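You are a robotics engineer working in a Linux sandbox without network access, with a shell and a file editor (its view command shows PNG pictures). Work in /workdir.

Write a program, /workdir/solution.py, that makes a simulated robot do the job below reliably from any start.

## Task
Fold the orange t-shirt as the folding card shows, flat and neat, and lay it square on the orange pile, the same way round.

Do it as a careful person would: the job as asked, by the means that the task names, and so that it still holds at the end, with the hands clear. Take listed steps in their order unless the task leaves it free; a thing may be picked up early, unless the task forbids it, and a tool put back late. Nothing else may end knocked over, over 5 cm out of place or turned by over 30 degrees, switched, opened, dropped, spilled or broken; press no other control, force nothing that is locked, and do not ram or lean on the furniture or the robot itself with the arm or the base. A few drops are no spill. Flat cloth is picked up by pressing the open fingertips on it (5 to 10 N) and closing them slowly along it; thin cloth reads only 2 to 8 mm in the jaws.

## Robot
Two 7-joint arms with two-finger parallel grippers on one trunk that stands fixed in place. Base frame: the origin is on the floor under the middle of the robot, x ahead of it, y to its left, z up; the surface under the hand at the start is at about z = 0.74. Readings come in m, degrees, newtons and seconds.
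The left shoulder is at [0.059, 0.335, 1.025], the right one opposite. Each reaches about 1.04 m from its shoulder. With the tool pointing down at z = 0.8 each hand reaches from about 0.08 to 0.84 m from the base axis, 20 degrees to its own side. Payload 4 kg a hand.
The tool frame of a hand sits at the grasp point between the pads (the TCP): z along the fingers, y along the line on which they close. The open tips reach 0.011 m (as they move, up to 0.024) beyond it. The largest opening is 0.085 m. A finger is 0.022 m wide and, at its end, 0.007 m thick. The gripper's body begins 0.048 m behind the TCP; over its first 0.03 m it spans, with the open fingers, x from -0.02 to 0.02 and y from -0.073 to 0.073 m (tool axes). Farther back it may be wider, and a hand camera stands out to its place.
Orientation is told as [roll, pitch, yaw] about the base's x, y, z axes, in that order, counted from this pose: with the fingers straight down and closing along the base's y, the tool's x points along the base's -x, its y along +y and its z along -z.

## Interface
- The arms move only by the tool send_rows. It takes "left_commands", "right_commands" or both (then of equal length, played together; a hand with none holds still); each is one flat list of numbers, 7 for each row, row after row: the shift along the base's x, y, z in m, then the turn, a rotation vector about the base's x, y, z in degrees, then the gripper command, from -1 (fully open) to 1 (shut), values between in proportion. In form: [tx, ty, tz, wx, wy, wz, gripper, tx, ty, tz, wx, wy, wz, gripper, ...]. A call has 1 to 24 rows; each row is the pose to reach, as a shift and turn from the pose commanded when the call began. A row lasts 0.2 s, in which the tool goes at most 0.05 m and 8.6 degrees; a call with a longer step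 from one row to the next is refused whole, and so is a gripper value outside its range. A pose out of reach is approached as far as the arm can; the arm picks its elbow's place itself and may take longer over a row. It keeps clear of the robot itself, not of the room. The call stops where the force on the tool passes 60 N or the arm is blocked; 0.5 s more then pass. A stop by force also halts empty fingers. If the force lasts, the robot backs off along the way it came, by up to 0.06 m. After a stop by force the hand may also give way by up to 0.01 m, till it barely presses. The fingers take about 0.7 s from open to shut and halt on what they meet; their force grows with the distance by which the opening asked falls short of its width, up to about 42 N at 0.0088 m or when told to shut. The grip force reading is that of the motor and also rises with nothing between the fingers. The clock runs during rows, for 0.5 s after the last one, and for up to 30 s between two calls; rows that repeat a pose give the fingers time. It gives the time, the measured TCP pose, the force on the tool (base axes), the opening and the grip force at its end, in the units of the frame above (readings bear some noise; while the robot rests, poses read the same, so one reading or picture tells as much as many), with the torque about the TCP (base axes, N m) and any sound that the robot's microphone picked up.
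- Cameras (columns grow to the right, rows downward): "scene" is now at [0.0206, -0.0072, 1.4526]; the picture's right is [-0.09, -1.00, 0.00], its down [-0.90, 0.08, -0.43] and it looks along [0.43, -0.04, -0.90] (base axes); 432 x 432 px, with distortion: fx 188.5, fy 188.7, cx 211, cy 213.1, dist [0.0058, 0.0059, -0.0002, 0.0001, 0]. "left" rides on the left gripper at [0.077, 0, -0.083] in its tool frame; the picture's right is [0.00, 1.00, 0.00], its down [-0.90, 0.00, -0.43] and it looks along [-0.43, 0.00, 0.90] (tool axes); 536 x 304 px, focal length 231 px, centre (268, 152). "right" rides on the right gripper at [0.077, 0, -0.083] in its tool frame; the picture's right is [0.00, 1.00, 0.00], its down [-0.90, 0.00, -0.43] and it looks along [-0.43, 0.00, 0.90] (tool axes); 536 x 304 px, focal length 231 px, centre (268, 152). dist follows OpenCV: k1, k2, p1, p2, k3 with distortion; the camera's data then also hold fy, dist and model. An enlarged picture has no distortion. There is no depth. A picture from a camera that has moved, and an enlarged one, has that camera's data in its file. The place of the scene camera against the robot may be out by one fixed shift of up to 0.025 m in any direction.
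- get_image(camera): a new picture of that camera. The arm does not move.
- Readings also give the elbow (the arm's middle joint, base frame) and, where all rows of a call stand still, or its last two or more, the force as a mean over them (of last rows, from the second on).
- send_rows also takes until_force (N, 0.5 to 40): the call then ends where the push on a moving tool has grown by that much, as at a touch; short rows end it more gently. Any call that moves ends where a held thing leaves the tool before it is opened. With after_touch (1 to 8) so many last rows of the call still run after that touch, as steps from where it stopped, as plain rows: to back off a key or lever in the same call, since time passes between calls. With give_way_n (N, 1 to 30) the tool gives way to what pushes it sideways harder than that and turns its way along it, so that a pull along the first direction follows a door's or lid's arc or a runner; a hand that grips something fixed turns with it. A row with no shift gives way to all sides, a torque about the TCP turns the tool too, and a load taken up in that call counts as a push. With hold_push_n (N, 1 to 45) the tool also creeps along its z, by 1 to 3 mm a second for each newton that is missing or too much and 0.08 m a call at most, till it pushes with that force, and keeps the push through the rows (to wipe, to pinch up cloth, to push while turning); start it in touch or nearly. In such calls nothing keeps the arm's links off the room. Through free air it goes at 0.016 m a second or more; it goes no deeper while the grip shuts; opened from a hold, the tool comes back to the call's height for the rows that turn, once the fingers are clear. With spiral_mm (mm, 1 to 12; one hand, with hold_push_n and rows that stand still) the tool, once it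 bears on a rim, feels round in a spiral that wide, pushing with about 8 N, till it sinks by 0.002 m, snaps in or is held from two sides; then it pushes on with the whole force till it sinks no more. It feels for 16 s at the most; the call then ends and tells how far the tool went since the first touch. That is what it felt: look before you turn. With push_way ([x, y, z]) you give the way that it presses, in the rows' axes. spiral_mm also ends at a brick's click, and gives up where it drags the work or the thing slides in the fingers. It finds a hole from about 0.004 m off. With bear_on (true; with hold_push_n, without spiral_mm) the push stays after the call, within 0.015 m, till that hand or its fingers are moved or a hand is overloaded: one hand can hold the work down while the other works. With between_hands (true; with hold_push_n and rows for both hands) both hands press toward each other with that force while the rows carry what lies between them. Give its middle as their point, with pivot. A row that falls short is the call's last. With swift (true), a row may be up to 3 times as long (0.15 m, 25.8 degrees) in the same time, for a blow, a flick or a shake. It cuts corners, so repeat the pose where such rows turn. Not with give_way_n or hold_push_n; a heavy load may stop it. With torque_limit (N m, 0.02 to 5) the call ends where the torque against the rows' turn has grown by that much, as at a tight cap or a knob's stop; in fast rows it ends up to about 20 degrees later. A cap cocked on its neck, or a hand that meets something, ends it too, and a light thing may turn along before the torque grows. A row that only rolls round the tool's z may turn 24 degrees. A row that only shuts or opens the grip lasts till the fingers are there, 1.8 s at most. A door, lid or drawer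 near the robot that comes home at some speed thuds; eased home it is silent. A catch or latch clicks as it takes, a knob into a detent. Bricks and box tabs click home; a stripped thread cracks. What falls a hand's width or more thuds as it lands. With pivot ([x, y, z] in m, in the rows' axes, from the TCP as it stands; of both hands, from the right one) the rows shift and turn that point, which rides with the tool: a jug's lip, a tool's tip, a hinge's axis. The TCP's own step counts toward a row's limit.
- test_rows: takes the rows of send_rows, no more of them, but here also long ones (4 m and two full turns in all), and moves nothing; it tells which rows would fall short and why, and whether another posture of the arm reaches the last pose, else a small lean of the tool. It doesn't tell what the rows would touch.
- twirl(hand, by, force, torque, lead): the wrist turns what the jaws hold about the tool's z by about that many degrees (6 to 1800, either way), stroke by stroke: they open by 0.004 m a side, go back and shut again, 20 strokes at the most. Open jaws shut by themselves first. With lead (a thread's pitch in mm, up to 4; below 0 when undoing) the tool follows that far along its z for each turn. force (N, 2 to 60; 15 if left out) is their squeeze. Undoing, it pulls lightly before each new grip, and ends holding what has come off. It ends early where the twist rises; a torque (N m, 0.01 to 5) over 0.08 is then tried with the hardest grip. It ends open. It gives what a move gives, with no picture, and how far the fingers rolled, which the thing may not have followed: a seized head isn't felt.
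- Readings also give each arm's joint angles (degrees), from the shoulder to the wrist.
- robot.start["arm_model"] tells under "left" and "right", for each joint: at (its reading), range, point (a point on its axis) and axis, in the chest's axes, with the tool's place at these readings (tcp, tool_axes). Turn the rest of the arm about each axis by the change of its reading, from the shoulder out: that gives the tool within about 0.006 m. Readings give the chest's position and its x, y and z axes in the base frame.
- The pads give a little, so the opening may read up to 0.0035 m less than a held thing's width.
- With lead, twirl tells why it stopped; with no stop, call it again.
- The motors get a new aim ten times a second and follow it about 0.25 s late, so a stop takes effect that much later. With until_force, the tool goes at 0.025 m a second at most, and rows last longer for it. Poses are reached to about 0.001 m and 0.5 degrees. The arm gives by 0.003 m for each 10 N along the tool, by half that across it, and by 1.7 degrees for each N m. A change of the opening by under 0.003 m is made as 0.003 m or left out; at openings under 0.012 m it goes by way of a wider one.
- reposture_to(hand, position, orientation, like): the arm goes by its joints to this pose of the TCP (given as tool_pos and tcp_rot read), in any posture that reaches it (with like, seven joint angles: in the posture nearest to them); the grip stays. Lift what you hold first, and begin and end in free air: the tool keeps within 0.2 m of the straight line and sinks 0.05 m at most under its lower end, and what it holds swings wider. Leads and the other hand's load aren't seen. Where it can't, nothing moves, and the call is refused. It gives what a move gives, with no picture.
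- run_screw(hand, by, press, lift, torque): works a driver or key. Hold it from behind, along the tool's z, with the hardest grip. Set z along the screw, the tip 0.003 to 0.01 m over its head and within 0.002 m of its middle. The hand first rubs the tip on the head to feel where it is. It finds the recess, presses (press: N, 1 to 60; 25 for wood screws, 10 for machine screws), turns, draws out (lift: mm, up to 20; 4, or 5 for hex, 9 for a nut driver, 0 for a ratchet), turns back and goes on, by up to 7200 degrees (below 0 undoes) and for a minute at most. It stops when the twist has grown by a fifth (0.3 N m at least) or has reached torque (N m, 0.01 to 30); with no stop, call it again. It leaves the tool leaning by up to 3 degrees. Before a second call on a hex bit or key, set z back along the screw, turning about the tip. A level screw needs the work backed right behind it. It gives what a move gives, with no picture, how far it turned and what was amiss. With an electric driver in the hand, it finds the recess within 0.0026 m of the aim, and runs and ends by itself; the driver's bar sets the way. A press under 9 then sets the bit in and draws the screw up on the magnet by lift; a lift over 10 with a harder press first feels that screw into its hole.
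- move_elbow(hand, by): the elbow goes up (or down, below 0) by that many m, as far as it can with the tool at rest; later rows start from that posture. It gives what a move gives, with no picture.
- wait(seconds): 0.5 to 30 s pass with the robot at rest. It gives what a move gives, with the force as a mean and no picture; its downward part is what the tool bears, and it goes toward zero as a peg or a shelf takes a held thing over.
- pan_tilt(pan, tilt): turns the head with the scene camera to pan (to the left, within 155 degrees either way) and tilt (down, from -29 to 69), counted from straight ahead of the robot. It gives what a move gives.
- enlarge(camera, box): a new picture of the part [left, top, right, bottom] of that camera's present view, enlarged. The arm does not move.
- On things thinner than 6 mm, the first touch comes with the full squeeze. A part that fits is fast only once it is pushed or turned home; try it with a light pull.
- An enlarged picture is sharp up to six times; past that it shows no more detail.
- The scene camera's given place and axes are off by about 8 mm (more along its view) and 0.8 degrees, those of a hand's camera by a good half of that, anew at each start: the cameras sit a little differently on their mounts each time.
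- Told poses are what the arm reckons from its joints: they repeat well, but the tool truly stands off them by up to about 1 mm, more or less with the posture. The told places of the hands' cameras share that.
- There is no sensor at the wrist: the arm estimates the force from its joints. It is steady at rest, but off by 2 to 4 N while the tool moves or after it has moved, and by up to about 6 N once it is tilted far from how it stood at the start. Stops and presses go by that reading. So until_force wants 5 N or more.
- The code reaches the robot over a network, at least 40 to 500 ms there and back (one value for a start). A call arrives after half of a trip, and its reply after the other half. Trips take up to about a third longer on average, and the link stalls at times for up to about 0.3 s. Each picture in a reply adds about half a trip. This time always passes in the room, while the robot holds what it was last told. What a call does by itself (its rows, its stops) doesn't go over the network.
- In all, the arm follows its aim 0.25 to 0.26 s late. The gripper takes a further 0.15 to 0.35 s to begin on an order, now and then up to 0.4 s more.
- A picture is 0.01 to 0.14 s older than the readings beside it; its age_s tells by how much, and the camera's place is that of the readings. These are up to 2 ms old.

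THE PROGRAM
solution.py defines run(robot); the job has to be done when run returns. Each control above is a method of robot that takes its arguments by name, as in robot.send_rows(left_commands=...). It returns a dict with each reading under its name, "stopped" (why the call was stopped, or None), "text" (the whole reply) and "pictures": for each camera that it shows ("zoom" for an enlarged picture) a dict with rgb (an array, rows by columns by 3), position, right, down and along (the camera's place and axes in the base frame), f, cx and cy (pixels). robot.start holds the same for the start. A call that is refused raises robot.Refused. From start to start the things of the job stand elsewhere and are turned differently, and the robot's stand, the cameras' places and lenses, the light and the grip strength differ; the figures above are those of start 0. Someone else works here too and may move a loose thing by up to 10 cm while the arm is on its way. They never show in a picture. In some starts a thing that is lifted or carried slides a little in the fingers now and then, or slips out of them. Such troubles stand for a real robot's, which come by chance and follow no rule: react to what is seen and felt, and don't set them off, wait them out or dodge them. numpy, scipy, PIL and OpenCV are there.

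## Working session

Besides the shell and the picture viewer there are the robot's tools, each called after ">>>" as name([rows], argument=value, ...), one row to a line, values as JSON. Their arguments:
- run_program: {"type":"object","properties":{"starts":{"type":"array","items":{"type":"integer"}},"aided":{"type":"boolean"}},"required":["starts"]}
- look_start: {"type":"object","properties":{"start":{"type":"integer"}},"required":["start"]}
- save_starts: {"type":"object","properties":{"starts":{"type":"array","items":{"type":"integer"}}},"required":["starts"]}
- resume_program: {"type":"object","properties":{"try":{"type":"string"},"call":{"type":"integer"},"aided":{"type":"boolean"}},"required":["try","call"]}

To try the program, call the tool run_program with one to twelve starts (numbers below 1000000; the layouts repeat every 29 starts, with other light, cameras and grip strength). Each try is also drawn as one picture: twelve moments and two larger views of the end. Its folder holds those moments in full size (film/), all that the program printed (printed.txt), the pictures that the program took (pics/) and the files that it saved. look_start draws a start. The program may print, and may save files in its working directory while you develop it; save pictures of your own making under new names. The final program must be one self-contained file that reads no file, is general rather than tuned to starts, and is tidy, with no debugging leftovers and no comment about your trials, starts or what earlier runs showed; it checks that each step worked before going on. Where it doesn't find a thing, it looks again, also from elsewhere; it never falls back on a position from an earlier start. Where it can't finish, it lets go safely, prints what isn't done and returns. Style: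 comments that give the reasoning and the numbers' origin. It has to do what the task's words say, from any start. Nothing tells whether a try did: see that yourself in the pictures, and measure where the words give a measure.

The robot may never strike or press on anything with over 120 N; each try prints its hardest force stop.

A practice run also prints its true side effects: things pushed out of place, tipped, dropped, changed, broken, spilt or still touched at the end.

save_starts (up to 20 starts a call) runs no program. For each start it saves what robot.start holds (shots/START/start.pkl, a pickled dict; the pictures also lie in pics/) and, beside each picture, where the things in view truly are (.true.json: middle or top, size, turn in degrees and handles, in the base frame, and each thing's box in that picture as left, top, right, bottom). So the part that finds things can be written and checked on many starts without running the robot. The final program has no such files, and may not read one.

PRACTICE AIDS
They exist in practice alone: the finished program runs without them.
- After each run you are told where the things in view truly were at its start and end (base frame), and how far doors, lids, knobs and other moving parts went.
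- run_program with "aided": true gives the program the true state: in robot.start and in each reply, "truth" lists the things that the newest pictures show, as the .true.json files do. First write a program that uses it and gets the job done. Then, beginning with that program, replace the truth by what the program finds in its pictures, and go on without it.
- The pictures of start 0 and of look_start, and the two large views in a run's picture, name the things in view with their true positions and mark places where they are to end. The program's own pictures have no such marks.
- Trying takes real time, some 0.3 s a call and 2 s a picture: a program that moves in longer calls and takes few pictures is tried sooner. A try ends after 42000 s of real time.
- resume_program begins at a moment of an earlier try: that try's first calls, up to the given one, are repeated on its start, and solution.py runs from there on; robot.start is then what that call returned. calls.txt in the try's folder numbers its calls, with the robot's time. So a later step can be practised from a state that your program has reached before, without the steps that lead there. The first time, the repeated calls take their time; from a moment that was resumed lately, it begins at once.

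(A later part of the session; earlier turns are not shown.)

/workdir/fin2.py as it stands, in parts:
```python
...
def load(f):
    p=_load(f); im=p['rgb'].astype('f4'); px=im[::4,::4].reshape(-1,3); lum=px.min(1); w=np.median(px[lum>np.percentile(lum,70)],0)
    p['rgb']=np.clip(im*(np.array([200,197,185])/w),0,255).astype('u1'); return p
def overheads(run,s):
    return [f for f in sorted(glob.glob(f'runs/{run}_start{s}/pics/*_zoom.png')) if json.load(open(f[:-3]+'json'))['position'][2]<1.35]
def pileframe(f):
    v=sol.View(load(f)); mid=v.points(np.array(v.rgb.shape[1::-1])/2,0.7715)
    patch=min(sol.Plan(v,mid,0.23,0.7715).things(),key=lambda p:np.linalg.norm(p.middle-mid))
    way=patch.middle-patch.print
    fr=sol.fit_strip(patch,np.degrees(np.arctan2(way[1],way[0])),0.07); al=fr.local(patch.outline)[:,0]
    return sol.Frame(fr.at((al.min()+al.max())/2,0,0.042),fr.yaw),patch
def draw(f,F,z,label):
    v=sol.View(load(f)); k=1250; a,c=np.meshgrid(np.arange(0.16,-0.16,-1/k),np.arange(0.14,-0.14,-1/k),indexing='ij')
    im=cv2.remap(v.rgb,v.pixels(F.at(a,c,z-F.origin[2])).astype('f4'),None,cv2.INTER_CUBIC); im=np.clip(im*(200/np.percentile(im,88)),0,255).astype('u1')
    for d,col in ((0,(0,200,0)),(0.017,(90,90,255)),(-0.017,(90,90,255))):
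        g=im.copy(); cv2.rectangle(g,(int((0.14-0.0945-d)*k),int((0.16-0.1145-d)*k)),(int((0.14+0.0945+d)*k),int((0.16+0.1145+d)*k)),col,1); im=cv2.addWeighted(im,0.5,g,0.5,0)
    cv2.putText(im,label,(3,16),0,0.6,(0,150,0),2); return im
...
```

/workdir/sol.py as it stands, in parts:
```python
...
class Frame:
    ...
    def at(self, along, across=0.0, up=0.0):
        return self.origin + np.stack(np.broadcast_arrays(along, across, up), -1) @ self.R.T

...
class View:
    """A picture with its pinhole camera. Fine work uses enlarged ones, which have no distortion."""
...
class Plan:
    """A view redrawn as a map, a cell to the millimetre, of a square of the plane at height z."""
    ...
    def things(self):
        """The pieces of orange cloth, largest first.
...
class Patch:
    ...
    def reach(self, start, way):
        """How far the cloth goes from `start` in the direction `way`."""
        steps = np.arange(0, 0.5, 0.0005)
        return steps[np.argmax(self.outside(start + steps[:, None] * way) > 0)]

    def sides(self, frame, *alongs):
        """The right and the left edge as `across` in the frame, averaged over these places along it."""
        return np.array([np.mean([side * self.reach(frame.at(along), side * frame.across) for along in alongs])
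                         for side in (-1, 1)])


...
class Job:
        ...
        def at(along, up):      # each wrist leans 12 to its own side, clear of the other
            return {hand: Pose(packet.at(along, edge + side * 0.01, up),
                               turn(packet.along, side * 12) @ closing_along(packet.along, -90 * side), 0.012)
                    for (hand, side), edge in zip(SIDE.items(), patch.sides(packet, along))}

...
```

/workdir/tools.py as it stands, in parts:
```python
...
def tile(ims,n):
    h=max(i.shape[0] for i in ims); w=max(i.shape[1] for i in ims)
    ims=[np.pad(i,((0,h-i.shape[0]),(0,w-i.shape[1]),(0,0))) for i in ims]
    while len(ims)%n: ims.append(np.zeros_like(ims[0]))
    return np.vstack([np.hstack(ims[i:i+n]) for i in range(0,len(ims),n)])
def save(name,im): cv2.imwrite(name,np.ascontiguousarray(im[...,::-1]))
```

```bash
cd /workdir; cat > t7.py <<'E'
from fin2 import *
ims=[]
for s in (209,210,212):
    o=overheads('037',s); F,p0=pileframe(o[0])
    p=min(sol.Plan(sol.View(load(o[-1])),F.origin,0.23,0.793).things(),key=lambda q:np.linalg.norm(q.middle-F.origin))
    for name,q in (('pile',p0),('end ',p)):
        print(s,name,'collar end',[round(1000*q.reach(F.at(0,c),F.along)) for c in (0.075,0.05,0,-0.05,-0.075)],
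              'fold end',[round(1000*q.reach(F.at(0,c),-F.along)) for c in (0.07,0,-0.07)],
              'sides',[(1000*q.sides(F,a)).round().astype(int).tolist() for a in (0.07,0.055,0,-0.08)])
    ims.append([cv2.resize(draw(f,F,z,f'{s} {n}'),None,fx=1.4,fy=1.4,interpolation=cv2.INTER_CUBIC) for f,z,n in ((o[0],0.7715,'bare'),(o[-1],0.793,'end'))])
save('v/b.png',tile([i[0] for i in ims]+[i[1] for i in ims],3))
E
python3 t7.py
```

```text
209 pile collar end [97, 111, 98, 108, 93] fold end [106, 110, 107] sides [[-90, 90], [-90, 90], [-89, 90], [-88, 87]]
209 end  collar end [104, 112, 111, 112, 116] fold end [100, 106, 102] sides [[-92, 86], [-94, 86], [-92, 86], [-88, 82]]
210 pile collar end [96, 110, 98, 106, 92] fold end [104, 109, 105] sides [[-88, 90], [-88, 89], [-88, 88], [-86, 86]]
210 end  collar end [90, 102, 92, 99, 86] fold end [115, 118, 116] sides [[-92, 88], [-93, 88], [-87, 88], [-86, 81]]
212 pile collar end [99, 112, 100, 110, 95] fold end [108, 111, 107] sides [[-90, 92], [-90, 92], [-91, 91], [-88, 88]]
212 end  collar end [94, 105, 100, 112, 98] fold end [114, 117, 115] sides [[-88, 93], [-96, 90], [-89, 87], [-88, 83]]
```

View /workdir/v/b.png

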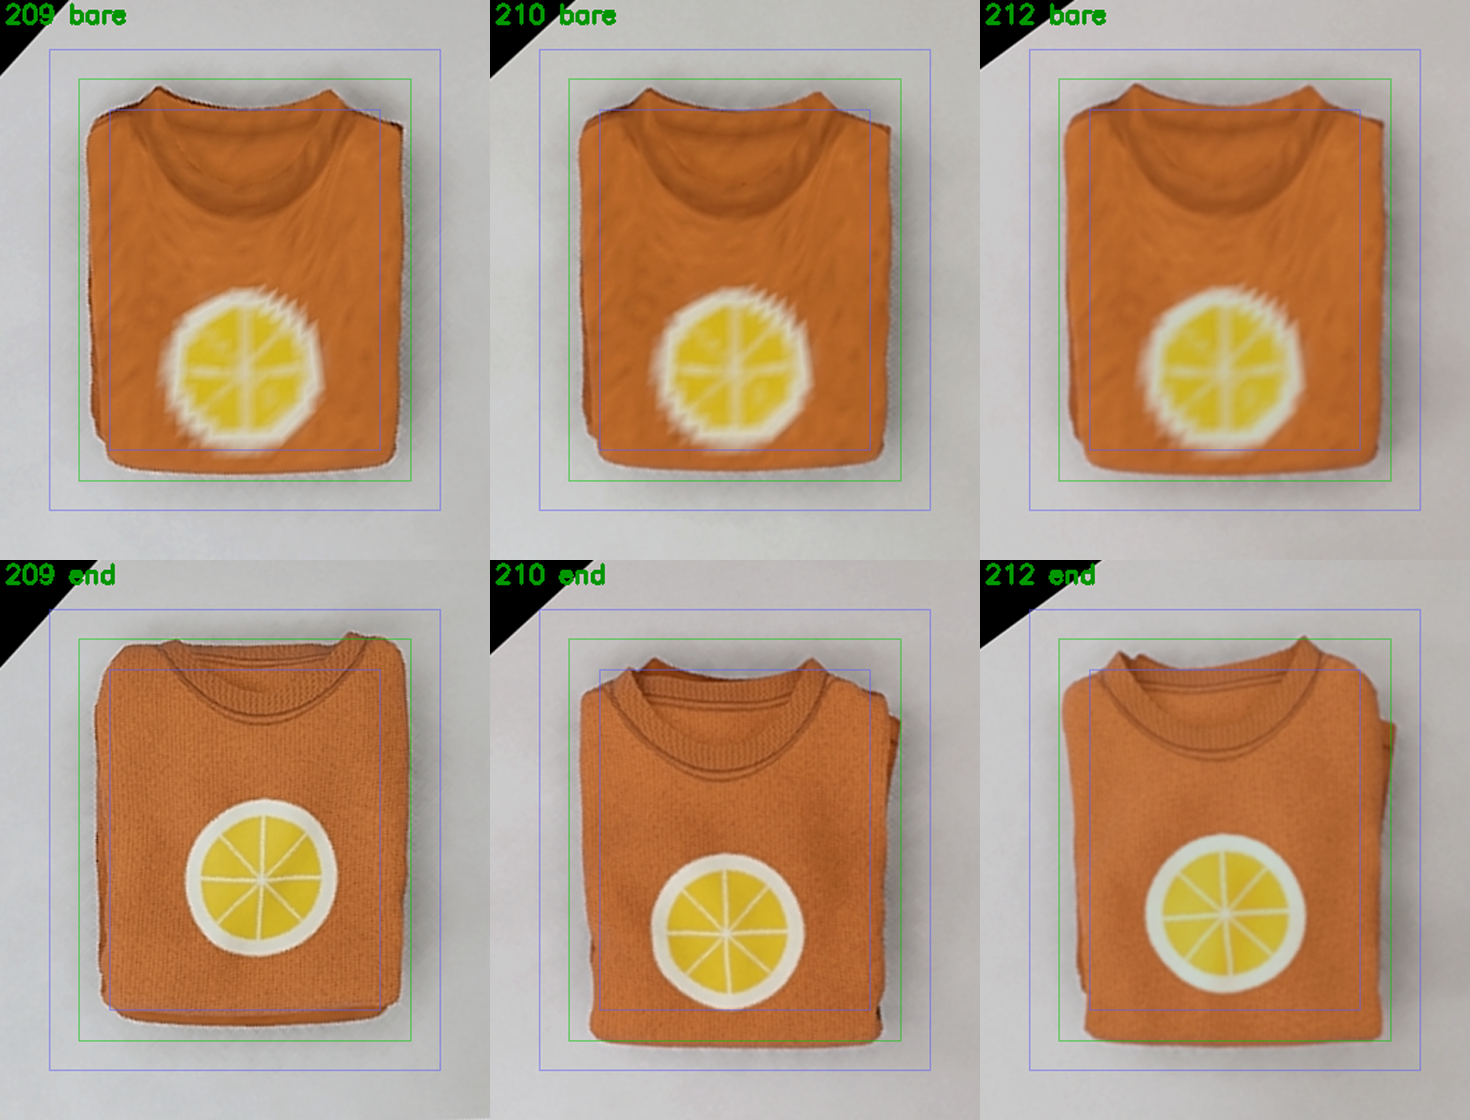

